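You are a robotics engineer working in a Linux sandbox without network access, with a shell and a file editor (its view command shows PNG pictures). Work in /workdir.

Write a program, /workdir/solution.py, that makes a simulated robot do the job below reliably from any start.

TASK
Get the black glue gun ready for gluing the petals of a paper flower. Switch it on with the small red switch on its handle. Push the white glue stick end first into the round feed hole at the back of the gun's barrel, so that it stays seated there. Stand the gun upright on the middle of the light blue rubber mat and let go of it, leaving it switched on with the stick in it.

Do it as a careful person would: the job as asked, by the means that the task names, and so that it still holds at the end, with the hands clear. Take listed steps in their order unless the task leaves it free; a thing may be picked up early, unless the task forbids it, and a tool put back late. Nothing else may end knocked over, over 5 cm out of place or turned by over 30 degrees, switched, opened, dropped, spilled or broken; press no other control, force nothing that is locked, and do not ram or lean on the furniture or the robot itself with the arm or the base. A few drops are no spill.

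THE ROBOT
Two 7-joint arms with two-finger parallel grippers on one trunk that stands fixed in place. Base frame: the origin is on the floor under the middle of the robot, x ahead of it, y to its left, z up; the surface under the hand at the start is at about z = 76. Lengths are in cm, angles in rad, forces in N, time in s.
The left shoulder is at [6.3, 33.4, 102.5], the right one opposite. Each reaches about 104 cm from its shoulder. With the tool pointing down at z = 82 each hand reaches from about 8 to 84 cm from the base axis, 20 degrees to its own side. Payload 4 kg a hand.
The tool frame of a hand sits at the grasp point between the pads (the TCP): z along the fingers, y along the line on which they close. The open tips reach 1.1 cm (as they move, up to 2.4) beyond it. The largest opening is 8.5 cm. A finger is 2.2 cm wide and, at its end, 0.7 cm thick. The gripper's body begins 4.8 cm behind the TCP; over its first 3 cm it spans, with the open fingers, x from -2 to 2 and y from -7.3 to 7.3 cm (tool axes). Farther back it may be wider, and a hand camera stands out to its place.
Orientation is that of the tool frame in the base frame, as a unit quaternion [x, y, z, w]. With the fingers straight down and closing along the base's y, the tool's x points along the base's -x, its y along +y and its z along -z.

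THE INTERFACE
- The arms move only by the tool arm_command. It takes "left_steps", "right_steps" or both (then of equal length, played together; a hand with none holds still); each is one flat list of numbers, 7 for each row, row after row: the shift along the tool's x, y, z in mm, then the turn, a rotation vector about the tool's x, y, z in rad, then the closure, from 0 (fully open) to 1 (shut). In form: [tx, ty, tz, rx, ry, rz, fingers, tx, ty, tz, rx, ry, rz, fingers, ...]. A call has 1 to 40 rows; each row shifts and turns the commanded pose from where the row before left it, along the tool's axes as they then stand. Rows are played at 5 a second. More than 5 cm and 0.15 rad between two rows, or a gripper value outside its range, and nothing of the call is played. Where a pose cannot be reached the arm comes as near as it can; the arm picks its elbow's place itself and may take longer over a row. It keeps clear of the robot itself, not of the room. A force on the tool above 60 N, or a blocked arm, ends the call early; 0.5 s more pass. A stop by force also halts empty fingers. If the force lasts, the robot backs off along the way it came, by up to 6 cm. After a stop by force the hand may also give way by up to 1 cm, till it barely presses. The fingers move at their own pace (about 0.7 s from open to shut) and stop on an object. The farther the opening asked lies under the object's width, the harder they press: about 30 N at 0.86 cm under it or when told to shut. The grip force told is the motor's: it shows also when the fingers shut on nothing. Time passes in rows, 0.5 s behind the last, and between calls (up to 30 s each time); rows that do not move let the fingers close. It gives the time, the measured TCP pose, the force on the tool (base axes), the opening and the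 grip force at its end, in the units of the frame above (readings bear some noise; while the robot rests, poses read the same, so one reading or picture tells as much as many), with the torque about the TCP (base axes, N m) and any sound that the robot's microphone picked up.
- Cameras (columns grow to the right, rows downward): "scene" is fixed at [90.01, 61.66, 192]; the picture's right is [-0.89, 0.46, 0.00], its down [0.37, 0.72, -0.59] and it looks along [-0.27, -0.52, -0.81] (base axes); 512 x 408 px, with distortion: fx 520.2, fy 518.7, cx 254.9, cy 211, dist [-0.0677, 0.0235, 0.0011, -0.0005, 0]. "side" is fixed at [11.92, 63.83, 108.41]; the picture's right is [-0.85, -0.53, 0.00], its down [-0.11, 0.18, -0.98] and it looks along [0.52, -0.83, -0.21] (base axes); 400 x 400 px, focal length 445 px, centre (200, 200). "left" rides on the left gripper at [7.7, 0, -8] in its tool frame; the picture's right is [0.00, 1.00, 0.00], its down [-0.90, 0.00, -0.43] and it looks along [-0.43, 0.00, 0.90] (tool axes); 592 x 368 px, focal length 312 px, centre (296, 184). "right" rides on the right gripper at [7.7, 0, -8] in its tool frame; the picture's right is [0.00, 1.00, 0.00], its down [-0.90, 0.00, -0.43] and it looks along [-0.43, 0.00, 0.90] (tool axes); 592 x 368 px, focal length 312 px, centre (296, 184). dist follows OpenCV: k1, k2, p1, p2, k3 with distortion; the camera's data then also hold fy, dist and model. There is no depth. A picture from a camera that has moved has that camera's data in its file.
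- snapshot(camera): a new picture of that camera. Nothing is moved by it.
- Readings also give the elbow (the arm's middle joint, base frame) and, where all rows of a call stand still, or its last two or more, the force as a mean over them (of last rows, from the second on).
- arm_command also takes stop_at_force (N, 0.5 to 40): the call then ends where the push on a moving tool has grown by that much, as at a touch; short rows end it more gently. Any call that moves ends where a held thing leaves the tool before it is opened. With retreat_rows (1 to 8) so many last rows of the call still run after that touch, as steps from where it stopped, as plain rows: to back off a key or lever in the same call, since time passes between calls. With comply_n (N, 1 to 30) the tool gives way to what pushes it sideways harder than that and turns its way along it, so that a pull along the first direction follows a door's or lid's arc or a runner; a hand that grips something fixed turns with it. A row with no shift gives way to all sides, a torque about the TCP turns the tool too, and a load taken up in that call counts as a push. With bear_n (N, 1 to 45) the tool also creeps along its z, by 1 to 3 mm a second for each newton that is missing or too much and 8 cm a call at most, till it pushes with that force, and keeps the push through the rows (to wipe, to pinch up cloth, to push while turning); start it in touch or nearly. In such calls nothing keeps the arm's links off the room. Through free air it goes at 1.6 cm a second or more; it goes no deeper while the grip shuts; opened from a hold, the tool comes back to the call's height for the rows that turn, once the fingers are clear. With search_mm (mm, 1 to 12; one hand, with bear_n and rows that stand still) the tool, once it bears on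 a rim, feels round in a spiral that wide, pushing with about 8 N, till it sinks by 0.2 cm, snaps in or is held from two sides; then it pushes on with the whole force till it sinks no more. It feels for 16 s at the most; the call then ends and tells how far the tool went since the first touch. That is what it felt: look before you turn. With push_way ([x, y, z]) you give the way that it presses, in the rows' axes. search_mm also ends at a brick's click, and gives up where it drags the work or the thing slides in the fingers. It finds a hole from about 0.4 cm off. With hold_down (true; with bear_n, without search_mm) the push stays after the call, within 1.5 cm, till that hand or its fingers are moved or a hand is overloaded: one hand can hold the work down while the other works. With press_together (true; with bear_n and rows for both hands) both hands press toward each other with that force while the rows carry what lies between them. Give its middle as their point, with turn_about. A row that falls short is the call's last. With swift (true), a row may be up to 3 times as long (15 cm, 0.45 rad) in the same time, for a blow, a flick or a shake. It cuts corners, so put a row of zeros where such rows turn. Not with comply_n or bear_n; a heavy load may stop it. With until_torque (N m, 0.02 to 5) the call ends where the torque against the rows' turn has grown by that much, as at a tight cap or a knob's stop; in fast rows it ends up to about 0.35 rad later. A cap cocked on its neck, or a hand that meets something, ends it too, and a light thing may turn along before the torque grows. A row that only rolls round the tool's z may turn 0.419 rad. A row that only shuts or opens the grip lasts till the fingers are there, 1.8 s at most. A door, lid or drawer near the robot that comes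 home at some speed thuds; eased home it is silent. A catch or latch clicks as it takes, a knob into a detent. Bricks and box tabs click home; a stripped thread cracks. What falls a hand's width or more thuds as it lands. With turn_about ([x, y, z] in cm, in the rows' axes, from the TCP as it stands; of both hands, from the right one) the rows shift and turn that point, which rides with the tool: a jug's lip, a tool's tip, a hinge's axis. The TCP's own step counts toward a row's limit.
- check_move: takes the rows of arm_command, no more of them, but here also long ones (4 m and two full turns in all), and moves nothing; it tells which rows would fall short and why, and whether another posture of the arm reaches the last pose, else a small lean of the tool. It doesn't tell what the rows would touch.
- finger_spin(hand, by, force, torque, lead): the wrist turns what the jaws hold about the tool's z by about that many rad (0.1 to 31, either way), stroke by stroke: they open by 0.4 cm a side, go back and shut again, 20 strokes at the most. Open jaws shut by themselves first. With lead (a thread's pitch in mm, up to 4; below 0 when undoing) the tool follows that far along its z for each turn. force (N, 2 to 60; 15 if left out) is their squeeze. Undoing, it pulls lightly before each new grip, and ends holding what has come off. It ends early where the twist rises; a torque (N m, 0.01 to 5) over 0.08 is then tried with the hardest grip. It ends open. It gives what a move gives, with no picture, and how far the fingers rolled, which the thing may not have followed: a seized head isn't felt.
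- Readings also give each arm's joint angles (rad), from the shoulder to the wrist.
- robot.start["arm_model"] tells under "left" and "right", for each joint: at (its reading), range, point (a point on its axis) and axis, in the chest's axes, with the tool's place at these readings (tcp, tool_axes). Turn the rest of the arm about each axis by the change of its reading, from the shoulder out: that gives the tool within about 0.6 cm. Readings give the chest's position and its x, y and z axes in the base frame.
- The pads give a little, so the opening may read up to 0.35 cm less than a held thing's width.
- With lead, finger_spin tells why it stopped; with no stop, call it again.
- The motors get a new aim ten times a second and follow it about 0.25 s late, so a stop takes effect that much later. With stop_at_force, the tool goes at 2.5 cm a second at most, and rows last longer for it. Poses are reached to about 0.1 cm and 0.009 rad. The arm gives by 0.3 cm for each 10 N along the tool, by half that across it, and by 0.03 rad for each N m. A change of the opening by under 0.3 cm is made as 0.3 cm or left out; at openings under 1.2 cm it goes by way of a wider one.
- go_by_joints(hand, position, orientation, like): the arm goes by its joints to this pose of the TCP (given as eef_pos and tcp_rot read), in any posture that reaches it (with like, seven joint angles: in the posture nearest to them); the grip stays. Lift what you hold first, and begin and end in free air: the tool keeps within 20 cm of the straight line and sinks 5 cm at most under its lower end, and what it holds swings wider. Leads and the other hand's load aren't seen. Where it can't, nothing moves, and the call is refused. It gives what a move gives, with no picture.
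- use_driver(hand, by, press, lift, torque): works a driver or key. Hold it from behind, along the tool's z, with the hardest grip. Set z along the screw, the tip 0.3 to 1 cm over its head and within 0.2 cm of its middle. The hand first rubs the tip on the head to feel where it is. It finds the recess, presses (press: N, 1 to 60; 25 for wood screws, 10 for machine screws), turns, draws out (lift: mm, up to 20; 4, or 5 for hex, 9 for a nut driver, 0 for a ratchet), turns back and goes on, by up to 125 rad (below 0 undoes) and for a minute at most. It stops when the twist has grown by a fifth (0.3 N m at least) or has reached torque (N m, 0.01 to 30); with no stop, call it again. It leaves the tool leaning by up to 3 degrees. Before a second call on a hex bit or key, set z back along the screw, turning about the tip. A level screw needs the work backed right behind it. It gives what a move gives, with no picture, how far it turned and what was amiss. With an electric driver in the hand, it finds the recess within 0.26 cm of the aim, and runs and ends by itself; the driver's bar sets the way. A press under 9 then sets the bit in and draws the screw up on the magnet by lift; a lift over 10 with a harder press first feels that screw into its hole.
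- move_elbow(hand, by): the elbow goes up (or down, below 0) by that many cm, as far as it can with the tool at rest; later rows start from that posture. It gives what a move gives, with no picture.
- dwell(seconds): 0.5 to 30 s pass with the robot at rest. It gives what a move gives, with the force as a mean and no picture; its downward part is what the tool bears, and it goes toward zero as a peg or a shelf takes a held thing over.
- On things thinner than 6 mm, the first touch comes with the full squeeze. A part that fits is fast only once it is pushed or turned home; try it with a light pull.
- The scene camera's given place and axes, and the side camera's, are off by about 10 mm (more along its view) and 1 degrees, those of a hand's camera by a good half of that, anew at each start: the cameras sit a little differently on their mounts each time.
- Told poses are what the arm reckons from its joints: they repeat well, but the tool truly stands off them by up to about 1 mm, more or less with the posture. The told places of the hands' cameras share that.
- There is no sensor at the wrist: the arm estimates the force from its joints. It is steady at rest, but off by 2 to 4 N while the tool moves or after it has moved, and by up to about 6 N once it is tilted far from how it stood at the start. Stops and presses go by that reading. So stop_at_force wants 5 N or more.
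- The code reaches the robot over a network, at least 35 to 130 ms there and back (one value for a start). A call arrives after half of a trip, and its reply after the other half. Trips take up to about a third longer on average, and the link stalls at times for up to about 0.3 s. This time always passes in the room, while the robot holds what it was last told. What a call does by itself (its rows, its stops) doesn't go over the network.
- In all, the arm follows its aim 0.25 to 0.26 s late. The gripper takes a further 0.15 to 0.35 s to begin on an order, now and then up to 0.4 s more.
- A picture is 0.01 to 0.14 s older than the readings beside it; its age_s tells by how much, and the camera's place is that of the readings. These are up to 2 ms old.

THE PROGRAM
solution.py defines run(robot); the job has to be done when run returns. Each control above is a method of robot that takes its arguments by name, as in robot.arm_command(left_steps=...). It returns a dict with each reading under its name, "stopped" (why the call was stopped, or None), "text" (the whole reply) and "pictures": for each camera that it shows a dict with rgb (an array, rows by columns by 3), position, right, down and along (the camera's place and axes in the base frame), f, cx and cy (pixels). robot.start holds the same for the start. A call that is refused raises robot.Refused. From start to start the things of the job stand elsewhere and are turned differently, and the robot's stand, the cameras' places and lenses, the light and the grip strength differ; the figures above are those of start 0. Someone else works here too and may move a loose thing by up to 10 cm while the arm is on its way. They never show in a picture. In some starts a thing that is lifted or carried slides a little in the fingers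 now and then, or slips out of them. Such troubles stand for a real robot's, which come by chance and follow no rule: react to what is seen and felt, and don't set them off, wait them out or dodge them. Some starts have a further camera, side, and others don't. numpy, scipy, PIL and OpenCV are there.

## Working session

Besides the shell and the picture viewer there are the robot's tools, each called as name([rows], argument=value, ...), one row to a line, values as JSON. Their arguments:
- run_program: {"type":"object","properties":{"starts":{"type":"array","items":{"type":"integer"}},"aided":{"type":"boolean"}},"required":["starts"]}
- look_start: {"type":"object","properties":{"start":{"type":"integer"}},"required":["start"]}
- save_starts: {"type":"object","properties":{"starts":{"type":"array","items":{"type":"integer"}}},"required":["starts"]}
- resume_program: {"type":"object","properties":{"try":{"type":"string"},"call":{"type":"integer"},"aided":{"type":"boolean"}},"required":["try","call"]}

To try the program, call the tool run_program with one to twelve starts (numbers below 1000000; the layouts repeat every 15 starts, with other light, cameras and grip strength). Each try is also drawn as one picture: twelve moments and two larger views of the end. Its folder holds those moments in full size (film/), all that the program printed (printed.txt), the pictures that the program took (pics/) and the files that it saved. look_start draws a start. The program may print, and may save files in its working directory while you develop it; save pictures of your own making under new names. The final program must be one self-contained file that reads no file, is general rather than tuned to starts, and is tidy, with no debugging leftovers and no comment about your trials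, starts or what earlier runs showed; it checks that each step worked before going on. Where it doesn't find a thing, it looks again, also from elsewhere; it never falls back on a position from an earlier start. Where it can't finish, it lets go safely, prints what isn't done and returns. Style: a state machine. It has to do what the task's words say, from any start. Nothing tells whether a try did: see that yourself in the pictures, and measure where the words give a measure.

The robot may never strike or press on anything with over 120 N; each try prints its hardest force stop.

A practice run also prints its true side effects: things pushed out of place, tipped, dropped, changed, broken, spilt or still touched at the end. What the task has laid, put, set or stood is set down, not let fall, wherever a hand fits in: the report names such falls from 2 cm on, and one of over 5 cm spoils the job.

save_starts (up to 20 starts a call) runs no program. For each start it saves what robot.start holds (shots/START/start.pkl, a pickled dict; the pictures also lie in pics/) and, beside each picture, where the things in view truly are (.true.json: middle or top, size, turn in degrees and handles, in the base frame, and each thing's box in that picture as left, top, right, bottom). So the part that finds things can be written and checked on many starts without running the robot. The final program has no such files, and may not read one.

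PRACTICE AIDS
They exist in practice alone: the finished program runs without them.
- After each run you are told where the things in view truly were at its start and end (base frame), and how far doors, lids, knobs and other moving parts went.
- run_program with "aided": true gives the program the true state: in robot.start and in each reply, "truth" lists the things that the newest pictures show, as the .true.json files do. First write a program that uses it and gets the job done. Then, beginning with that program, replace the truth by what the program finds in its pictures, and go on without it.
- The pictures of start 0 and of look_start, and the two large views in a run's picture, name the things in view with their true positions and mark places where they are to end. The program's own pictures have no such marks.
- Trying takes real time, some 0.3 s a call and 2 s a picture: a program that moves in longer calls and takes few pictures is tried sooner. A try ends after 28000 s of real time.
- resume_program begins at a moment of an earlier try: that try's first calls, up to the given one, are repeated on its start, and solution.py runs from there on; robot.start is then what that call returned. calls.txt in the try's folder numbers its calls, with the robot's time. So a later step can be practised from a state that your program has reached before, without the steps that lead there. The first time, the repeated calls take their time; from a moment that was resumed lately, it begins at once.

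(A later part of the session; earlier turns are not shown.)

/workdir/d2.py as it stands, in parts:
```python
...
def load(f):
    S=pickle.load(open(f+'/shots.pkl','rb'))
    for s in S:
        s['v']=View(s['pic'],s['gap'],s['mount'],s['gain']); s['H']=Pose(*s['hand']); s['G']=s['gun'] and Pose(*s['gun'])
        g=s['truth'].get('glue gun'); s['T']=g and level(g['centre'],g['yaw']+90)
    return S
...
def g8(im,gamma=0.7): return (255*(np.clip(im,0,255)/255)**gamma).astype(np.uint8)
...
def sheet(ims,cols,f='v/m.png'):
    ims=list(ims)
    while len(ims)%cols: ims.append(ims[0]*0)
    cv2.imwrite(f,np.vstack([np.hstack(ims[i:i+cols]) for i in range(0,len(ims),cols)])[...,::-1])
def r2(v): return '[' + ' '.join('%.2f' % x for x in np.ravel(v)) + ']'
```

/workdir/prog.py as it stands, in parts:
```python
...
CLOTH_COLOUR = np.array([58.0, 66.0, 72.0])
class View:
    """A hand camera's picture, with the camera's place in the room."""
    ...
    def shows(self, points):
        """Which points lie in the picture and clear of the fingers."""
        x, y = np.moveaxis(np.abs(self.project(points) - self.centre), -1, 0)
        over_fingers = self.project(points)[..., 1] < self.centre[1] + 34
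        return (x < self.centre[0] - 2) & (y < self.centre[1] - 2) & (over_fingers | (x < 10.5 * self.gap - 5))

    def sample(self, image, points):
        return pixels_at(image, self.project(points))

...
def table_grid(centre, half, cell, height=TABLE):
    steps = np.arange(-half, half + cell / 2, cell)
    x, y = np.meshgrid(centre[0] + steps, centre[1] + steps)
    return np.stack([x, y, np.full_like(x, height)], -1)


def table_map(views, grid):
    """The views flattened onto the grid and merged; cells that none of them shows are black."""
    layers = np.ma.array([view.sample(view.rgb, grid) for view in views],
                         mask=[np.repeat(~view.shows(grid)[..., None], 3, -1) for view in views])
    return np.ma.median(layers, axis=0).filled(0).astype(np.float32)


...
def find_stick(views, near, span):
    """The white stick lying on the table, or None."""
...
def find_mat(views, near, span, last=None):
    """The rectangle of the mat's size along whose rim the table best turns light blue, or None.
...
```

```bash
cd /workdir; ls runs | tail -30; f=$(ls -d runs/023*start55*); grep -n -v '^   #\|^  \.' $f/log.txt | cut -c1-220 | head -70
```

```text
017_start41
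018_start100
018_start101
018_start102
018_start103
018_start104
018_start105
018_start106
018_start107
018_start108
018_start109
018_start110
018_start111
019_start102
020_start105
021_start102
022_start102
022_start103
022_start105
022_start107
022_start108
022_start109
023_start46
023_start47
023_start48
023_start51
023_start52
023_start55
023_start56
023_start59
1:FAULTS ['drop_stick2', 'gun3', 'last_mat']
2:== survey call 0 t 0
35: = cpu 15.5 gun None err None tilt 1 stand 0.8 on False loaded False stick [70.15 -8.00 90.00] mat [71.80 12.00 124.00]
36:== search call 28 t 43
52: = cpu 1.3 gun ('[82.19 -23.19]', 14) err [-0.01 0.01 0.00] [0.00 0.00 1.09] tilt 1 stand 0.8 on False loaded False stick [70.15 -8.00 90.00] mat [71.80 12.00 124.00]
53:== inspect call 38 t 74
65: = cpu 1.0 gun ('[82.19 -23.04]', 14) err [0.02 0.16 0.00] [0.00 0.00 1.26] tilt 1 stand 0.8 on False loaded False stick [70.15 -8.00 90.00] mat [71.80 12.00 124.00]
66:== stage call 46 t 97
76:!!  stage Setback('the gun has slid in the fingers')
77: = cpu 0.4 gun ('[82.14 -23.05]', 14) err [-0.05 0.07 0.00] [0.00 0.00 1.46] tilt 0 stand 0.7 on False loaded False stick [70.15 -8.00 90.00] mat [71.80 12.00 124.00]
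78:== recover call 54 t 120
83: = cpu 0.0 gun ('[82.14 -23.05]', 14) err [0.05 0.05 0.00] [0.00 0.00 1.46] tilt 1 stand 0.9 on False loaded False stick [70.15 -8.00 90.00] mat [71.80 12.00 124.00]
84:== inspect call 58 t 127
96: = cpu 0.9 gun ('[82.09 -22.87]', 14) err [0.04 0.23 0.00] [0.00 0.00 1.17] tilt 1 stand 0.9 on False loaded False stick [70.15 -8.00 90.00] mat [71.80 12.00 124.00]
97:== stage call 66 t 148
119: = cpu 0.4 gun ('[53.88 0.03]', 90) err [0.23 0.22 -0.00] [0.00 0.00 1.20] tilt 1 stand 1.4 on False loaded False stick [70.15 -8.00 90.00] mat [71.80 12.00 124.00]
120:== inspect call 86 t 189
130: = cpu 0.9 gun ('[54.01 -0.01]', 89) err [0.19 0.10 -0.00] [0.00 0.00 0.25] tilt 1 stand 1.4 on False loaded False stick [70.15 -8.00 90.00] mat [71.80 12.00 124.00]
131:== switch call 92 t 196
140: = cpu 0.1 gun ('[54.01 -0.01]', 89) err [0.08 0.30 0.00] [0.00 0.00 1.25] tilt 1 stand 1.3 on False loaded False stick [70.15 -8.00 90.00] mat [71.80 12.00 124.00]
141:== inspect call 99 t 212
152: = cpu 1.4 gun ('[54.08 -0.05]', 89) err [0.04 0.22 0.00] [0.00 0.00 0.62] tilt 1 stand 1.3 on True loaded False stick [70.15 -8.00 90.00] mat [71.80 12.00 124.00]
153:== pick call 105 t 220
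169: = cpu 0.8 gun ('[54.08 -0.05]', 89) err [0.04 0.22 0.00] [0.00 0.00 0.62] tilt 1 stand 1.3 on True loaded False stick [70.00 -7.90 90.00] mat [71.80 12.00 124.00]
170:!!  FAULT gun3
171:== hold call 117 t 253
178:!!  hold Setback('the gun is no longer where it was')
179: = cpu 0.2 gun ('[63.28 2.99]', 90) err [3.41 -8.87 0.00] [0.00 0.00 1.71] tilt 1 stand 1.3 on True loaded False stick [70.00 -7.90 90.00] mat [71.80 12.00 124.00]
180:== recover call 122 t 270
190: = cpu 0.0 gun ('[63.28 2.99]', 90) err [3.41 -8.87 0.00] [0.00 0.00 1.71] tilt 1 stand 1.3 on True loaded False stick [70.00 -7.90 90.00] mat [71.80 12.00 124.00]
191:== inspect call 131 t 287
204: = cpu 0.9 gun ('[54.28 0.23]', 89) err [0.33 0.03 0.00] [0.00 0.00 0.97] tilt 1 stand 1.3 on True loaded False stick [70.00 -7.90 90.00] mat [71.80 12.00 124.00]
205:== inspect call 140 t 308
215: = cpu 1.1 gun ('[54.30 0.12]', 89) err [0.22 0.00 0.00] [0.00 0.00 0.79] tilt 1 stand 1.3 on True loaded False stick [70.00 -7.90 90.00] mat [71.80 12.00 124.00]
216:== pick call 146 t 315
232: = cpu 0.8 gun ('[54.30 0.12]', 89) err [0.22 0.00 0.00] [0.00 0.00 0.79] tilt 1 stand 1.3 on True loaded False stick [69.95 -7.90 90.00] mat [71.80 12.00 124.00]
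233:== hold call 158 t 347
241: = cpu 0.1 gun ('[54.30 0.12]', 89) err [0.22 0.00 0.00] [0.00 0.00 0.79] tilt 1 stand 1.2 on True loaded False stick [69.95 -7.90 90.00] mat [71.80 12.00 124.00]
242:== feed call 164 t 359
253:!!  FAULT drop_stick2
269:!!  feed Setback('the stick did not go home')
270: = cpu 0.8 gun ('[54.14 -0.08]', 89) err [0.02 0.16 0.40] [0.00 0.00 0.79] tilt 1 stand 1.2 on True loaded False stick [69.95 -7.90 90.00] mat [71.80 12.00 124.00]
271:== recover call 184 t 386
279: = cpu 0.0 gun ('[54.14 -0.08]', 89) err [0.02 0.16 0.40] [0.00 0.00 0.79] tilt 1 stand 1.2 on True loaded False stick [69.95 -7.90 90.00] mat [71.80 12.00 124.00]
280:== inspect call 191 t 395
289:!!  inspect Refused('it found no way there; nothing moved')
290: = cpu 0.1 gun ('[54.14 -0.08]', 89) err [0.02 0.16 0.40] [0.00 0.00 0.79] tilt 1 stand 1.2 on True loaded False stick [69.95 -7.90 90.00] mat [71.80 12.00 124.00]
291:== recover call 200 t 417
292: = cpu 0.0 gun ('[54.14 -0.08]', 89) err [0.02 0.16 0.40] [0.00 0.00 0.79] tilt 1 stand 1.2 on True loaded False stick [69.95 -7.90 90.00] mat [71.80 12.00 124.00]
293:== inspect call 200 t 417
305: = cpu 1.0 gun ('[54.28 0.13]', 89) err [0.23 0.02 0.00] [0.00 0.00 0.99] tilt 1 stand 1.2 on True loaded False stick [69.95 -7.90 90.00] mat [71.80 12.00 124.00]
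306:== pick call 208 t 427
350:!!  pick Setback('the right arm cannot reach')
351: = cpu 3.1 gun ('[54.28 0.13]', 89) err [0.23 0.02 0.00] [0.00 0.00 0.99] tilt 1 stand 1.2 on True loaded False stick [69.95 -7.90 90.00] mat [71.80 12.00 124.00]
352:== recover call 246 t 487
353: = cpu 0.0 gun ('[54.28 0.13]', 89) err [0.23 0.02 0.00] [0.00 0.00 0.99] tilt 1 stand 1.2 on True loaded False stick [69.95 -7.90 90.00] mat [71.80 12.00 124.00]
354:== inspect call 246 t 487
368: = cpu 1.2 gun ('[54.31 0.13]', 89) err [0.23 0.00 0.00] [0.00 0.00 0.96] tilt 1 stand 1.2 on True loaded False stick [69.95 -7.90 90.00] mat [71.80 12.00 124.00]
369:== pick call 256 t 505
411:!!  pick Setback('the right arm cannot reach')
412: = cpu 2.8 gun ('[54.31 0.13]', 89) err [0.23 0.00 0.00] [0.00 0.00 0.96] tilt 1 stand 1.2 on True loaded False stick [69.95 -7.90 90.00] mat [71.80 12.00 124.00]
413:== recover call 292 t 553
414: = cpu 0.0 gun ('[54.31 0.13]', 89) err [0.23 0.00 0.00] [0.00 0.00 0.96] tilt 1 stand 1.2 on True loaded False stick [69.95 -7.90 90.00] mat [71.80 12.00 124.00]
415:== inspect call 292 t 553
429: = cpu 1.4 gun ('[54.35 0.17]', 89) err [0.27 -0.04 0.00] [0.00 0.00 0.86] tilt 1 stand 1.2 on True loaded False stick [69.95 -7.90 90.00] mat [71.80 12.00 124.00]
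430:== pick call 302 t 570
474:!!  pick Setback('the right arm cannot reach')
475: = cpu 2.9 gun ('[54.35 0.17]', 89) err [0.27 -0.04 0.00] [0.00 0.00 0.86] tilt 1 stand 1.2 on True loaded False stick [69.95 -7.90 90.00] mat [71.80 12.00 124.00]
476:== recover call 340 t 621
477: = cpu 0.0 gun ('[54.35 0.17]', 89) err [0.27 -0.04 0.00] [0.00 0.00 0.86] tilt 1 stand 1.2 on True loaded False stick [69.95 -7.90 90.00] mat [71.80 12.00 124.00]
```

```bash
cd /workdir; f=$(ls -d runs/023*start48*); n=$(grep -n 'recover' $f/log.txt | head -20); echo "$n" | cut -c1-150; grep -n '!!' $f/log.txt | cut -c1-200
```

```text
180:== recover call 123 t 246
221:== recover call 147 t 299
235:== recover call 156 t 313
365:== recover call 242 t 466
75:!!  FAULT drop_stage
171:!!  FAULT drop_stick
178:!!  pick Setback('the stick has slid in the fingers')
211:!!  FAULT gun3
219:!!  hold Setback('the gun is no longer where it was')
233:!!  inspect Setback('the left arm stopped: stopped in row 4 (right hand): the force on the tool passed its limit at 60 N (the readings are from after the stop); the commanded pose is now the measu
319:!!  FAULT last_mat
```

```bash
cd /workdir; f=$(ls -d runs/023*start48*); sed -n '195,240p' $f/log.txt | cut -c1-250; echo ------; f=$(ls -d runs/023*start55*); sed -n '242,352p' $f/log.txt | cut -c1-200
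```

```text
 = cpu 1.1 gun ('[54.05 -14.03]', 89) err [-0.03 0.05 0.00] [0.00 0.00 1.18] tilt 1 stand 43.1 on True loaded False stick [63.50 0.41 -39.29] mat [71.60 17.40 16.00]
== pick call 132 t 259
   #133 262.2 r n8  [61.87 -1.03 98.11] F [0.8, 0.5, 1.0] gap 8.48 
   #134 snap 38 right
  . find_stick [62.14 0.98 -43.09]
   #135 263.9 r n1  [61.87 -1.04 98.13] F [1.0, 0.6, 1.2] gap 4.0 
   #136 267.1 r n13  [56.86 5.95 85.25] F [2.2, 2.3, 3.6] gap 4.0 
   #137 snap 39 right
  . fit_outline whiteness share 1.00 shift [-0.19 -0.03 -0.00] turn [-0.00 0.11 0.18] at [61.98 1.09 76.55]
   #138 271.8 r n16 10 [60.33 2.74 79.23] F [2.5, 3.0, 2.1] gap 4.0 
   #139 272.9 r n3 8 [60.26 2.68 78.67] F [0.2, 0.3, 1.9] gap 4.0 
   #140 274.5 r n1  [60.26 2.69 78.67] F [-0.4, 0.4, 1.6] gap 1.09 
   #141 282.4 r n37  [53.70 -22.61 98.21] F [0.0, 0.8, -0.4] gap 1.09 
   #142 snap 40 right
  . fit_outline whiteness share 0.91 shift [-0.44 0.01 0.04] turn [0.01 0.52 1.08] at [53.69 -22.53 95.27]
 = cpu 0.4 gun ('[54.05 -14.03]', 89) err [-0.03 0.05 0.00] [0.00 0.00 1.18] tilt 1 stand 43.1 on True loaded False stick [62.14 0.98 -43.09] mat [71.60 17.40 16.00]
!!  FAULT gun3
== hold call 142 t 282
   #143 283.8 l n1  [37.96 39.98 108.06] F [1.0, 0.0, -0.5] gap 6.53 
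   #144 284.6 l n1  [37.96 39.98 108.06] F [0.9, -0.1, -0.5] gap 6.53 
   #145 297.5 l JOINTS  [53.16 -1.53 107.01] F [-0.4, 1.1, -1.5] gap 6.53 
   #146 299.4 l n7  [53.11 -1.47 89.75] F [0.3, 1.2, -1.1] gap 6.53 
   #147 snap 41 left
  . gun_is_at (np.False_, [('nozzle', 1.4)])
!!  hold Setback('the gun is no longer where it was')
 = cpu 0.1 gun ('[50.61 -13.89]', 78) err [-0.01 3.49 0.00] [0.00 0.00 -9.76] tilt 1 stand 43.1 on True loaded False stick [62.14 0.98 -43.09] mat [71.60 17.40 16.00]
== recover call 147 t 299
   #148 305.3 r n36  [59.67 0.33 98.97] F [0.0, 2.3, 1.0] gap 1.09  right hand out of reach, approached as far as the arm can: r
   #149 306.1 r n40 5 [59.68 0.32 98.96] F [0.1, 2.2, 1.6] gap 1.09  right hand out of reach, approached as far as the arm can: r
   #150 306.8 r n1 5 [59.68 0.32 98.97] F [0.1, 2.2, 1.7] gap 1.09  right hand out of reach, approached as far as the arm can: r
   #151 308.2 r n1  [59.72 0.25 98.98] F [1.3, 0.7, 1.6] gap 1.92  heard: thud
   #152 309.4 r n1  [59.70 0.30 98.98] F [2.7, 0.8, 2.4] gap 4.44 
   #153 310.1 r n3  [59.70 0.30 98.99] F [2.8, 1.0, 2.4] gap 4.44  right hand out of reach, approached as far as the arm can: r
   #154 310.9 l n1  [53.12 -1.44 89.76] F [-2.4, 1.9, -2.0] gap 6.53 
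   #155 312.1 l n3  [52.85 3.61 95.71] F [-15.0, -16.0, -28.5] gap 6.32 
 = cpu 0.0 gun ('[50.61 -13.89]', 78) err [-0.01 3.49 0.00] [0.00 0.00 -9.76] tilt 1 stand 43.1 on True loaded False stick [62.14 0.98 -43.09] mat [71.60 17.40 16.00]
== inspect call 155 t 312
   #156 313.4 l n12  [52.25 9.29 99.11] F [1.3, 0.1, -0.7] gap 6.53 STOP stops so far: 1, the hardest at 60 N stopped in row 4 (right hand): the force on the tool passed 
!!  inspect Setback('the left arm stopped: stopped in row 4 (right hand): the force on the tool passed its limit at 60 N (the readings are from after the stop); the commanded pose is now the measured one')
 = cpu 0.0 gun ('[50.61 -13.89]', 78) err [-0.01 3.49 0.00] [0.00 0.00 -9.76] tilt 1 stand 43.1 on True loaded False stick [62.14 0.98 -43.09] mat [71.60 17.40 16.00]
== recover call 156 t 313
 = cpu 0.0 gun ('[50.61 -13.89]', 78) err [-0.01 3.49 0.00] [0.00 0.00 -9.76] tilt 1 stand 43.1 on True loaded False stick [62.14 0.98 -43.09] mat [71.60 17.40 16.00]
== inspect call 156 t 313
   #157 316.7 l n10  [38.06 40.07 107.91] F [0.1, 0.3, -1.7] gap 6.53  stops so far: 1, the hardest at 60 N
   #158 319.2 r n6  [44.28 -2.77 99.14] F [0.4, 2.4, 1.1] gap 8.52  stops so far: 1, the hardest at 60 N
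   #159 snap 42 right
------
== feed call 164 t 359
   #165 360.6 r n5  [58.99 -1.13 97.50] F [-1.2, -2.0, 1.0] gap 1.09  TIP [-1.39 -4.46 4.67]
   #166 snap 44 right
   #167 362.3 r n5  [50.03 -0.97 97.81] F [-0.7, -0.8, 2.1] gap 1.09  TIP [-1.62 4.48 4.90]
   #168 snap 45 right
   #169 364.2 r n5  [54.43 -6.24 95.80] F [-2.0, -0.2, 2.3] gap 1.09  TIP [-3.99 -0.00 -0.12]
  . fit_outline redness share 1.00 shift [-0.42 0.16 0.15] turn [-0.00 -0.00 -0.00] at [54.15 0.37 87.10]
   #170 snap 46 right
  . fit_outline whiteness share 1.00 shift [0.01 -0.01 0.07] turn [-0.00 -0.01 -0.02] at [54.19 -5.98 92.84]
   #171 365.9 r n4  [54.25 -5.03 94.98] F [-1.3, -0.4, 1.1] gap 1.09  TIP [-2.11 0.03 0.03]
   #172 366.8 r n2  [54.27 -4.79 94.83] F [-0.9, -1.7, 1.1] gap 1.09  TIP [-1.84 0.02 0.09]
!!  FAULT drop_stick2
   #173 368.0 r n1  [54.28 -4.79 94.82] F [-0.9, -1.7, 1.3] gap 1.57 
   #174 369.2 r n1  [54.28 -4.79 94.82] F [-0.9, -1.7, 1.2] gap 0.0  TIP [-1.83 0.02 0.07]
   #175 370.1 r n2  [54.30 -4.46 94.42] F [-1.6, -0.8, 1.8] gap 0.0  TIP [-1.32 0.01 0.01]
   #176 371.1 r n2  [54.30 -4.24 94.25] F [-0.9, -0.8, 1.9] gap 0.0  TIP [-1.04 0.01 0.04]
   #177 376.5 r n24 5 [54.28 -2.57 92.53] F [-1.1, -0.8, 1.8] gap 0.0  TIP [1.35 0.07 -0.06]
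   #178 380.9 r n19 6 [54.33 -1.18 91.30] F [-0.3, -0.6, 1.6] gap 0.0  TIP [3.21 0.04 0.00]
   #179 snap 47 right
  . fit_outline whiteness share 0.23 shift [3.05 0.11 -0.08] turn [0.00 4.52 0.68] at [54.02 1.23 86.18]
   #180 381.9 r n1 9 [54.36 -1.19 91.23] F [-0.6, -0.8, 2.0] gap 0.0  TIP [3.26 0.01 -0.02]
   #181 snap 48 right
  . fit_outline whiteness share 0.21 shift [-1.22 0.07 0.49] turn [-0.01 -7.02 0.83] at [54.04 -1.47 89.46]
   #182 382.9 r n1 12 [54.35 -1.19 91.21] F [-0.6, -0.8, 2.0] gap 0.0  TIP [3.27 0.03 -0.06]
   #183 snap 49 right
  . fit_outline whiteness share 0.33 shift [2.43 0.10 -0.18] turn [0.00 5.25 0.70] at [54.02 0.71 86.45]
   #184 385.7 r n10  [54.13 -6.20 95.93] F [-1.6, -1.2, 1.6] gap 0.0  TIP [-3.62 0.13 -0.09]
!!  feed Setback('the stick did not go home')
 = cpu 0.8 gun ('[54.14 -0.08]', 89) err [0.02 0.16 0.40] [0.00 0.00 0.79] tilt 1 stand 1.2 on True loaded False stick [69.95 -7.90 90.00] mat [71.80 12.00 124.00]
== recover call 184 t 386
   #185 386.9 r n1  [54.17 -6.11 95.94] F [-1.4, -0.8, 1.8] gap 3.01 
   #186 388.3 r n1  [54.17 -6.11 95.94] F [-1.5, -0.8, 1.8] gap 5.47 
   #187 389.5 r n3  [54.16 -4.83 105.87] F [-1.9, -1.2, 1.5] gap 5.47 
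   #188 390.3 l n1 5 [54.51 6.36 82.02] F [0.0, 1.1, -1.4] gap 3.07 
   #189 391.4 l n1  [54.51 6.36 82.02] F [-0.6, -0.1, -1.0] gap 3.92 
   #190 392.6 l n1  [54.52 6.36 82.02] F [-0.6, -0.1, -1.0] gap 6.4 
   #191 394.7 l n3  [54.64 12.75 89.66] F [-1.0, 1.5, -1.4] gap 6.4 
 = cpu 0.0 gun ('[54.14 -0.08]', 89) err [0.02 0.16 0.40] [0.00 0.00 0.79] tilt 1 stand 1.2 on True loaded False stick [69.95 -7.90 90.00] mat [71.80 12.00 124.00]
== inspect call 191 t 395
   #192 397.8 l n12  [37.97 40.05 107.91] F [1.1, -0.1, 0.2] gap 6.4 
   #193 399.2 r n1  [53.41 -5.41 106.97] F [-1.5, -1.4, 0.7] gap 8.48 
   #194 411.9 r JOINTS  [46.20 7.15 107.00] F [-1.7, -1.9, 2.0] gap 8.48 
   #195 413.4 r n5  [46.20 7.07 98.46] F [-2.0, -0.6, 2.5] gap 8.48 
   #196 snap 50 right
   #197 415.3 r n6  [45.76 -1.31 98.69] F [-2.1, -1.2, 1.6] gap 8.48 
   #198 snap 51 right
   #199 416.8 r n3  [45.81 -1.29 107.03] F [-3.1, 0.9, 2.3] gap 8.48 
!!  inspect Refused('it found no way there; nothing moved')
 = cpu 0.1 gun ('[54.14 -0.08]', 89) err [0.02 0.16 0.40] [0.00 0.00 0.79] tilt 1 stand 1.2 on True loaded False stick [69.95 -7.90 90.00] mat [71.80 12.00 124.00]
== recover call 200 t 417
 = cpu 0.0 gun ('[54.14 -0.08]', 89) err [0.02 0.16 0.40] [0.00 0.00 0.79] tilt 1 stand 1.2 on True loaded False stick [69.95 -7.90 90.00] mat [71.80 12.00 124.00]
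== inspect call 200 t 417
   #201 418.7 r n6  [46.18 7.13 98.40] F [-1.3, 0.2, 2.2] gap 8.48 
   #202 snap 52 right
   #203 420.5 r n6  [45.78 -1.27 98.70] F [-1.3, 0.4, 0.9] gap 8.48 
   #204 snap 53 right
   #205 421.8 r n3  [45.83 -1.29 106.97] F [-0.7, 0.5, 2.1] gap 8.48 
   #206 425.2 r JOINTS  [51.28 -8.16 106.97] F [-2.1, 1.2, 1.3] gap 8.48 
   #207 426.7 r n4  [51.32 -8.04 97.58] F [-2.0, 0.6, 1.6] gap 8.48 
   #208 snap 54 right
  . fit_gun [54.24 0.16 76.15] 89 found 13 missing 0 kinds 5 [0.23 0.02 0.15] [0.49 -0.35 0.99]
  . fit_gun [54.27 0.17 76.10] 89 found 13 missing 0 kinds 5 [0.24 -0.01 0.10] [0.55 -0.26 0.90]
  . fit_gun [54.14 6.27 76.52] -95 found 5 missing 4 kinds 3 [6.74 0.37 0.51] [6.71 0.11 177.10]
 = cpu 1.0 gun ('[54.28 0.13]', 89) err [0.23 0.02 0.00] [0.00 0.00 0.99] tilt 1 stand 1.2 on True loaded False stick [69.95 -7.90 90.00] mat [71.80 12.00 124.00]
== pick call 208 t 427
   #209 429.5 r n6  [65.89 -9.68 99.09] F [-1.2, 0.4, 1.0] gap 8.48 
   #210 snap 55 right
  . find_stick None
   #211 432.4 r n7  [54.94 3.22 107.24] F [-2.3, 0.4, 1.6] gap 8.48 
   #212 snap 56 right
   #213 434.0 r n1  [53.57 1.79 107.28] F [-1.6, -1.4, 0.5] gap 8.48 
   #214 436.8 r JOINTS  [51.75 -7.92 107.70] F [-1.8, 0.4, 1.6] gap 8.48 
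   #215 437.9 r n3  [51.74 -7.90 107.57] F [-2.1, 0.1, 1.9] gap 8.48 
   #216 snap 57 right
   #217 438.8 r n1  [51.73 -7.89 107.60] F [-2.1, 0.1, 1.9] gap 8.48 
   #218 441.7 r JOINTS  [54.96 -19.01 107.32] F [-2.2, 0.5, 2.0] gap 8.48 
   #219 442.9 r n3  [54.94 -18.99 107.34] F [-2.2, 0.5, 2.0] gap 8.48 
   #220 snap 58 right
  . find_stick None
   #221 445.8 r n7  [62.14 -2.69 107.82] F [-1.7, -0.1, 1.7] gap 8.48 
   #222 snap 59 right
   #223 447.5 r n5  [61.73 -12.05 107.72] F [-2.2, 0.2, -0.4] gap 8.48 
   #224 snap 60 right
   #225 449.2 r n5  [65.06 -23.22 107.36] F [-3.5, 0.4, 1.9] gap 8.48 
   #226 snap 61 right
  . find_stick None
   #227 450.7 r n1  [65.04 -23.13 107.34] F [-3.1, 0.6, 1.6] gap 8.48 
   #228 455.5 r JOINTS  [43.48 8.55 107.34] F [-1.1, -1.0, 2.3] gap 8.48 
   #229 456.7 r n3  [44.98 11.10 107.33] F [-2.4, -1.1, 1.2] gap 8.48 
   #230 snap 62 right
   #231 457.5 r n1  [43.49 8.51 107.37] F [-1.1, -0.4, 1.3] gap 8.48 
   #232 460.0 r JOINTS  [41.79 0.06 107.60] F [-2.5, 0.2, 2.6] gap 8.48 
   #233 461.2 r n3  [41.76 -0.03 107.74] F [-1.6, -0.6, 1.6] gap 8.48 
   #234 snap 63 right
   #235 463.3 r n5  [45.01 -11.09 107.31] F [-1.9, 0.5, 0.6] gap 8.48 
   #236 snap 64 right
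  . find_stick None
   #237 466.4 r n9  [37.93 -39.98 108.01] F [-2.4, -0.4, 0.1] gap 8.48 
   #238 468.4 l n1  [38.00 40.06 107.88] F [-1.7, -0.2, 0.4] gap 8.51 
   #239 479.2 l JOINTS  [59.95 31.10 107.34] F [-0.1, -1.7, -1.4] gap 8.51 
   #240 480.4 l n3  [60.01 31.19 107.46] F [1.1, 0.5, 0.3] gap 8.51 
   #241 snap 65 left
   #242 482.1 l n5  [56.86 19.98 107.67] F [-0.8, 0.6, -0.1] gap 8.51 
   #243 snap 66 left
   #244 483.8 l n5  [59.99 8.91 107.31] F [-2.0, 0.4, -0.2] gap 8.51 
   #245 snap 67 left
  . find_stick [104.45 40.80 90.00]
   #246 487.3 l n11  [37.85 39.91 108.04] F [-1.7, -0.2, -1.3] gap 8.51 
!!  pick Setback('the right arm cannot reach')
 = cpu 3.1 gun ('[54.28 0.13]', 89) err [0.23 0.02 0.00] [0.00 0.00 0.99] tilt 1 stand 1.2 on True loaded False stick [69.95 -7.90 90.00] mat [71.80 12.00 124.00]
== recover call 246 t 487
```

```bash
cd /workdir; cat d2.py; f=$(ls -d runs/023*start48*); ls $f; grep -n '^ *14[89]\|^ *150' $f/calls.txt | cut -c1-600
```

```text
import pickle,glob,re
from prog import *
def load(f):
    S=pickle.load(open(f+'/shots.pkl','rb'))
    for s in S:
        s['v']=View(s['pic'],s['gap'],s['mount'],s['gain']); s['H']=Pose(*s['hand']); s['G']=s['gun'] and Pose(*s['gun'])
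        g=s['truth'].get('glue gun'); s['T']=g and level(g['centre'],g['yaw']+90)
    return S
def runs(pat):
    for f in sorted(glob.glob('runs/'+pat)): yield f[5:],load(f)
def g8(im,gamma=0.7): return (255*(np.clip(im,0,255)/255)**gamma).astype(np.uint8)
def zoom(v,uv,half,size,pts=()):
    k=size/(2*half); M=np.array([[k,0,size/2-k*uv[0]],[0,k,size/2-k*uv[1]]])
    im=g8(cv2.warpAffine(v.rgb,M,(size,size),flags=cv2.INTER_CUBIC))
    for P,c in pts:
        for p in P: cv2.circle(im,tuple((M@[*p,1]).round().astype(int)),1,c,-1)
    return im
def sheet(ims,cols,f='v/m.png'):
    ims=list(ims)
    while len(ims)%cols: ims.append(ims[0]*0)
    cv2.imwrite(f,np.vstack([np.hstack(ims[i:i+cols]) for i in range(0,len(ims),cols)])[...,::-1])
def r2(v): return '[' + ' '.join('%.2f' % x for x in np.ravel(v)) + ']'
calls.txt
film
film.png
log.txt
pics
printed.txt
shots.pkl
solution.py
148:148 305.3 s arm_command
149:149 306.1 s arm_command
150:150 306.8 s arm_command
```

```bash
cd /workdir; cat > t1.py <<'E'
from d2 import *
f=glob.glob('runs/023*start55*')[0]; S=load(f)
ims=[cv2.resize(g8(S[i]['v'].rgb),(444,276)) for i in (56,57,58,62,63,64,65,66,67)]
print(S[64]['truth']['glue stick'], [ (k,v['centre']) for k,v in S[67]['truth'].items()])
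sheet(ims,3)
E
python3 t1.py
```

```text
Traceback (most recent call last):
  File "/workdir/t1.py", line 4, in <module>
    print(S[64]['truth']['glue stick'], [ (k,v['centre']) for k,v in S[67]['truth'].items()])
          ~~~~~~~~~~~~~~^^^^^^^^^^^^^^
KeyError: 'glue stick'
```

View /workdir/v/m.png

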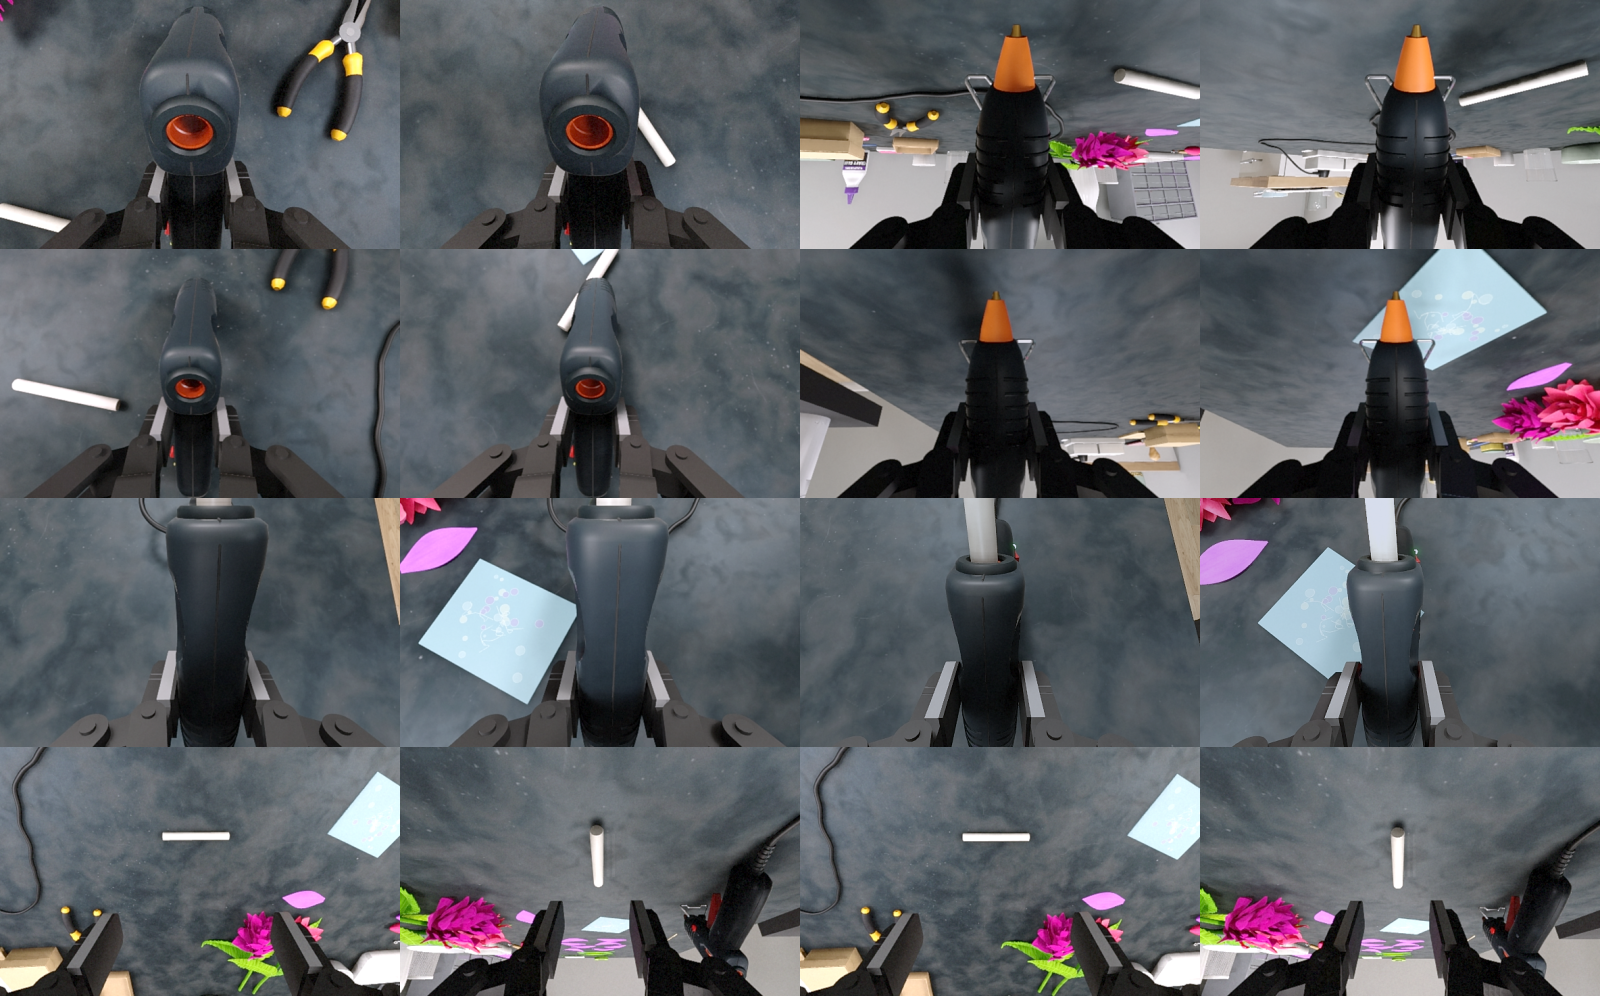

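```bash
cd /workdir; cat > t1.py <<'E'
from d2 import *
f=glob.glob('runs/023*start55*')[0]; S=load(f)
ims=[cv2.resize(g8(S[i]['v'].rgb),(444,276)) for i in (56,57,58,62,63,64,65,66,67)]
print([ (k,v['centre']) for k,v in S[67]['truth'].items()])
sheet(ims,3)
E
python3 t1.py
```

```text
Traceback (most recent call last):
  File "/workdir/t1.py", line 4, in <module>
    print([ (k,v['centre']) for k,v in S[67]['truth'].items()])
               ~^^^^^^^^^^
KeyError: 'centre'
```

View /workdir/v/m.png

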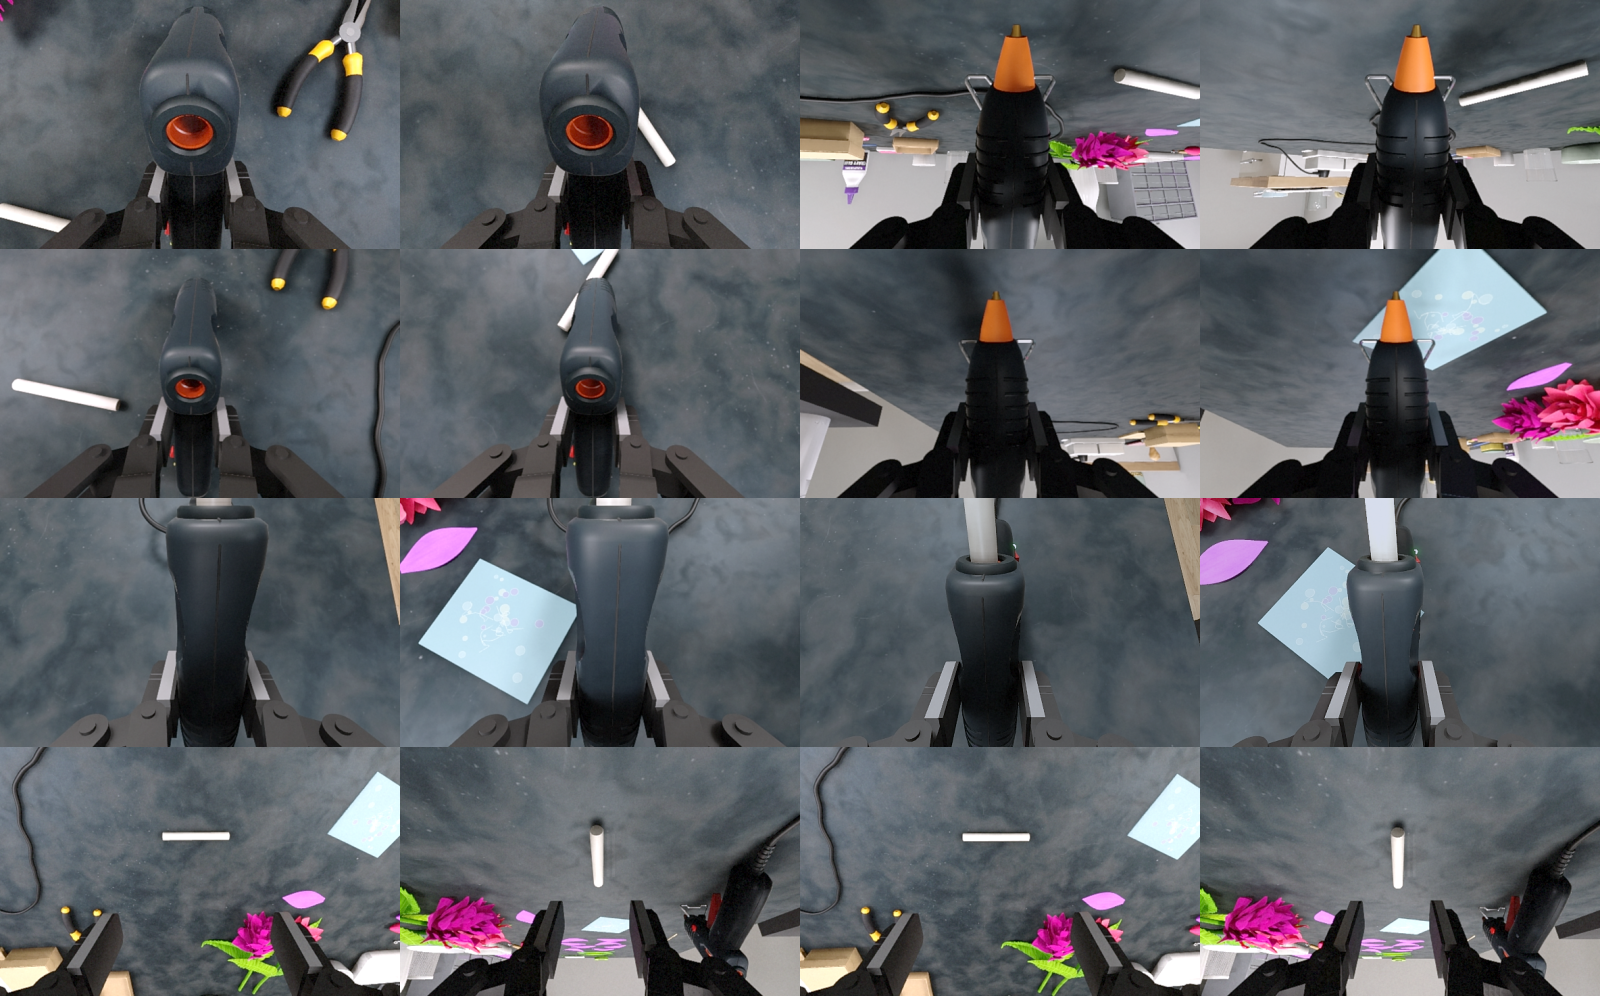

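```bash
cd /workdir; cat > t1.py <<'E'
from d2 import *
f=glob.glob('runs/023*start55*')[0]; S=load(f)
ims=[cv2.resize(g8(S[i]['v'].rgb),(370,230)) for i in (56,57,58,62,63,64,65,66,67)]
sheet(ims,3,'v/a1.png')
print([ (k,v.get('centre')) for k,v in S[67]['truth'].items() if 'stick' in k])
E
python3 t1.py; ls -la v/a1.png
```

```text
[('hot glue stick', [38.3, -7.9, 76.5]), ('glue stick tray', [110.5, -28.0, 76.9])]
-rw-r--r-- 1 agent agent 1295304 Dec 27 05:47 v/a1.png
```

View /workdir/v/a1.png

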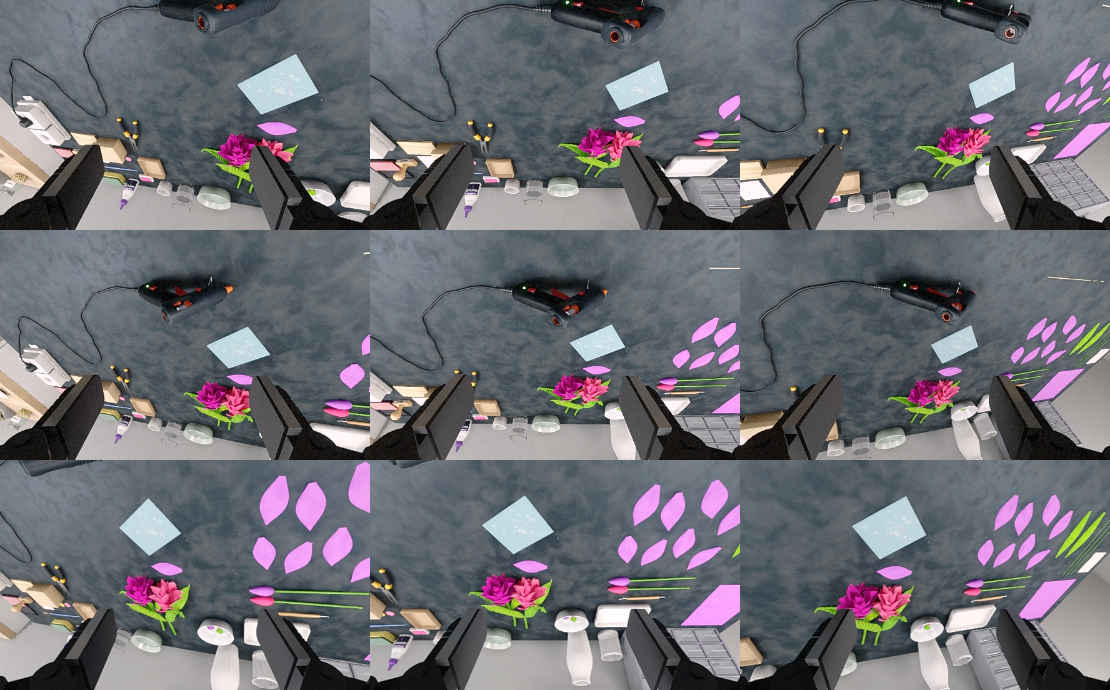

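```bash
cd /workdir; grep -c 'out of reach' runs/01[78]*/log.txt runs/02[23]*/log.txt | grep -v ':0'; grep -h 'out of reach' runs/01[78]*/log.txt runs/022*/log.txt | cut -c1-170 | head -20; ls shots | tr '\n' ' '; cat > t2.py <<'E'
from d2 import *
import json,os
ims=[]
for s in sorted(os.listdir('shots'),key=int):
    st=pickle.load(open(f'shots/{s}/start.pkl','rb'))
    tf=glob.glob(f'shots/{s}/pics/*scene*.true.json')[0]; T=json.load(open(tf)); T=T if isinstance(T,list) else T.get('things',T)
    T={t['name']:t for t in T}
    v=View(st['pictures']['scene'],99,np.zeros(6),np.ones(3))
    grid=table_grid((60,0),14,.5); gain=CLOTH_COLOUR/np.median(v.sample(v.raw,grid)[v.shows(grid)],axis=0); v.rgb=v.raw*np.float32(gain)
    a=find_stick([v],(60,0),36); m=find_mat([v],(65,0),45)
    mat=[t for k,t in T.items() if 'mat' in k]
    print(s,r2(gain),'stick',a and r2([*a.p[:2],a.heading]),T.get('hot glue stick',{}).get('centre'),'mat',m and r2([*m.p[:2],m.heading]),mat and mat[0].get('centre'))
    ims.append(g8(table_map([v],table_grid((62,0),45,.3))))
sheet(ims[:15],5,'v/a2.png')
E
python3 t2.py
```

```text
runs/023_start48/log.txt:4
0 1 10 11 12 13 14 15 16 17 18 19 2 20 21 22 23 24 25 26 27 28 29 3 4 5 6 7 8 9 0 [1.15 1.11 1.16] stick [58.93 -10.20 -89.14] [60.0, -8.0, 76.5] mat [55.00 17.60 156.00] [56.3, 19.8, 76.1]
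1 [0.97 1.01 1.07] stick [75.37 -5.40 -89.09] [75.0, -3.0, 76.5] mat [66.80 16.60 64.00] [66.7, 18.9, 76.1]
2 [1.32 1.26 1.27] stick [75.30 1.35 90.00] [75.0, 2.0, 76.5] mat [71.80 14.80 10.00] [71.5, 15.1, 76.1]
3 [0.94 0.96 0.99] stick [70.70 -0.40 90.00] [70.0, 2.0, 76.5] mat [72.40 15.80 16.00] [71.7, 17.6, 76.1]
4 [0.82 0.80 0.83] stick [59.50 3.05 88.75] [60.0, 2.0, 76.5] mat [61.00 17.80 60.00] [61.2, 17.2, 76.1]
5 [1.37 1.39 1.37] stick [56.45 -10.80 90.00] [55.0, -13.0, 76.5] mat [51.40 16.60 126.00] [49.6, 14.9, 76.1]
6 [1.34 1.30 1.42] stick [75.45 -8.50 90.00] [75.0, -8.0, 76.5] mat [71.20 8.00 0.00] [70.7, 8.8, 76.1]
7 [0.98 0.90 0.89] stick [75.85 -3.60 -90.00] [75.0, -3.0, 76.5] mat [72.00 20.60 160.00] [71.0, 21.2, 76.1]
8 [0.93 0.93 1.01] stick [53.95 -2.20 -90.00] [55.0, -3.0, 76.5] mat [55.00 18.80 32.00] [55.8, 18.4, 76.1]
9 [1.02 1.13 1.26] stick [71.15 0.95 -90.00] [70.0, 2.0, 76.5] mat [74.40 18.00 66.00] [73.3, 18.3, 76.1]
10 [0.79 0.82 0.95] stick [72.05 -8.50 -90.00] [70.0, -8.0, 76.5] mat [74.20 11.00 124.00] [71.9, 12.0, 76.1]
11 [1.16 1.14 1.24] stick [69.35 -0.65 -90.00] [70.0, 2.0, 76.5] mat [72.40 20.60 156.00] [73.0, 23.1, 76.1]
12 [1.07 1.10 1.22] stick [72.16 -7.00 -88.78] [70.0, -8.0, 76.5] mat [69.20 20.80 68.00] [67.6, 20.7, 76.1]
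13 [1.09 1.12 1.35] stick [69.70 1.35 90.00] [70.0, 2.0, 76.5] mat [72.00 22.40 22.00] [72.3, 23.3, 76.1]
14 [1.17 1.12 1.15] stick [75.55 -0.65 90.00] [75.0, -3.0, 76.5] mat [69.00 25.00 88.00] [68.2, 23.3, 76.1]
15 [1.06 1.10 1.24] stick [59.75 -8.75 90.00] [60.0, -8.0, 76.5] mat [56.00 19.20 154.00] [56.3, 19.8, 76.1]
16 [1.75 1.58 1.69] stick [76.83 -0.10 -89.01] [75.0, -3.0, 76.5] mat [68.40 20.60 64.00] [66.7, 18.9, 76.1]
17 [1.04 1.10 1.20] stick [75.05 2.80 90.00] [75.0, 2.0, 76.5] mat [71.60 15.60 10.00] [71.5, 15.1, 76.1]
18 [1.06 1.07 1.15] stick [70.85 2.70 -90.00] [70.0, 2.0, 76.5] mat [72.60 18.00 16.00] [71.7, 17.6, 76.1]
19 [0.87 0.86 0.91] stick [61.28 2.45 -89.18] [60.0, 2.0, 76.5] mat [62.20 17.40 62.00] [61.2, 17.2, 76.1]
20 [1.05 1.22 1.28] stick [54.25 -10.90 90.00] [55.0, -13.0, 76.5] mat [49.20 16.20 126.00] [49.6, 14.9, 76.1]
21 [1.84 1.90 2.10] stick [73.00 -10.10 90.00] [75.0, -8.0, 76.5] mat [68.60 6.40 0.00] [70.7, 8.8, 76.1]
22 [0.98 0.98 1.06] stick [75.65 -3.00 90.00] [75.0, -3.0, 76.5] mat [71.60 21.40 158.00] [71.0, 21.2, 76.1]
23 [0.82 0.91 0.98] stick [55.60 -2.40 90.00] [55.0, -3.0, 76.5] mat [56.60 18.60 32.00] [55.8, 18.4, 76.1]
24 [0.88 0.93 1.03] stick [70.50 5.70 -90.00] [70.0, 2.0, 76.5] mat [73.80 21.40 66.00] [73.3, 18.3, 76.1]
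25 [1.09 1.14 1.30] stick [69.80 -8.05 90.00] [70.0, -8.0, 76.5] mat [71.60 11.80 124.00] [71.9, 12.0, 76.1]
26 [1.09 1.22 1.48] stick [70.71 3.80 -88.26] [70.0, 2.0, 76.5] mat [73.20 24.60 158.00] [73.0, 23.1, 76.1]
27 [1.03 0.97 1.05] stick [69.15 -6.00 90.00] [70.0, -8.0, 76.5] mat [67.00 22.40 66.00] [67.6, 20.7, 76.1]
28 [1.43 1.36 1.49] stick [70.40 1.75 90.00] [70.0, 2.0, 76.5] mat [72.40 22.60 24.00] [72.3, 23.3, 76.1]
29 [1.02 0.97 0.98] stick [73.13 -2.20 -89.14] [75.0, -3.0, 76.5] mat [66.00 23.40 90.00] [68.2, 23.3, 76.1]
```

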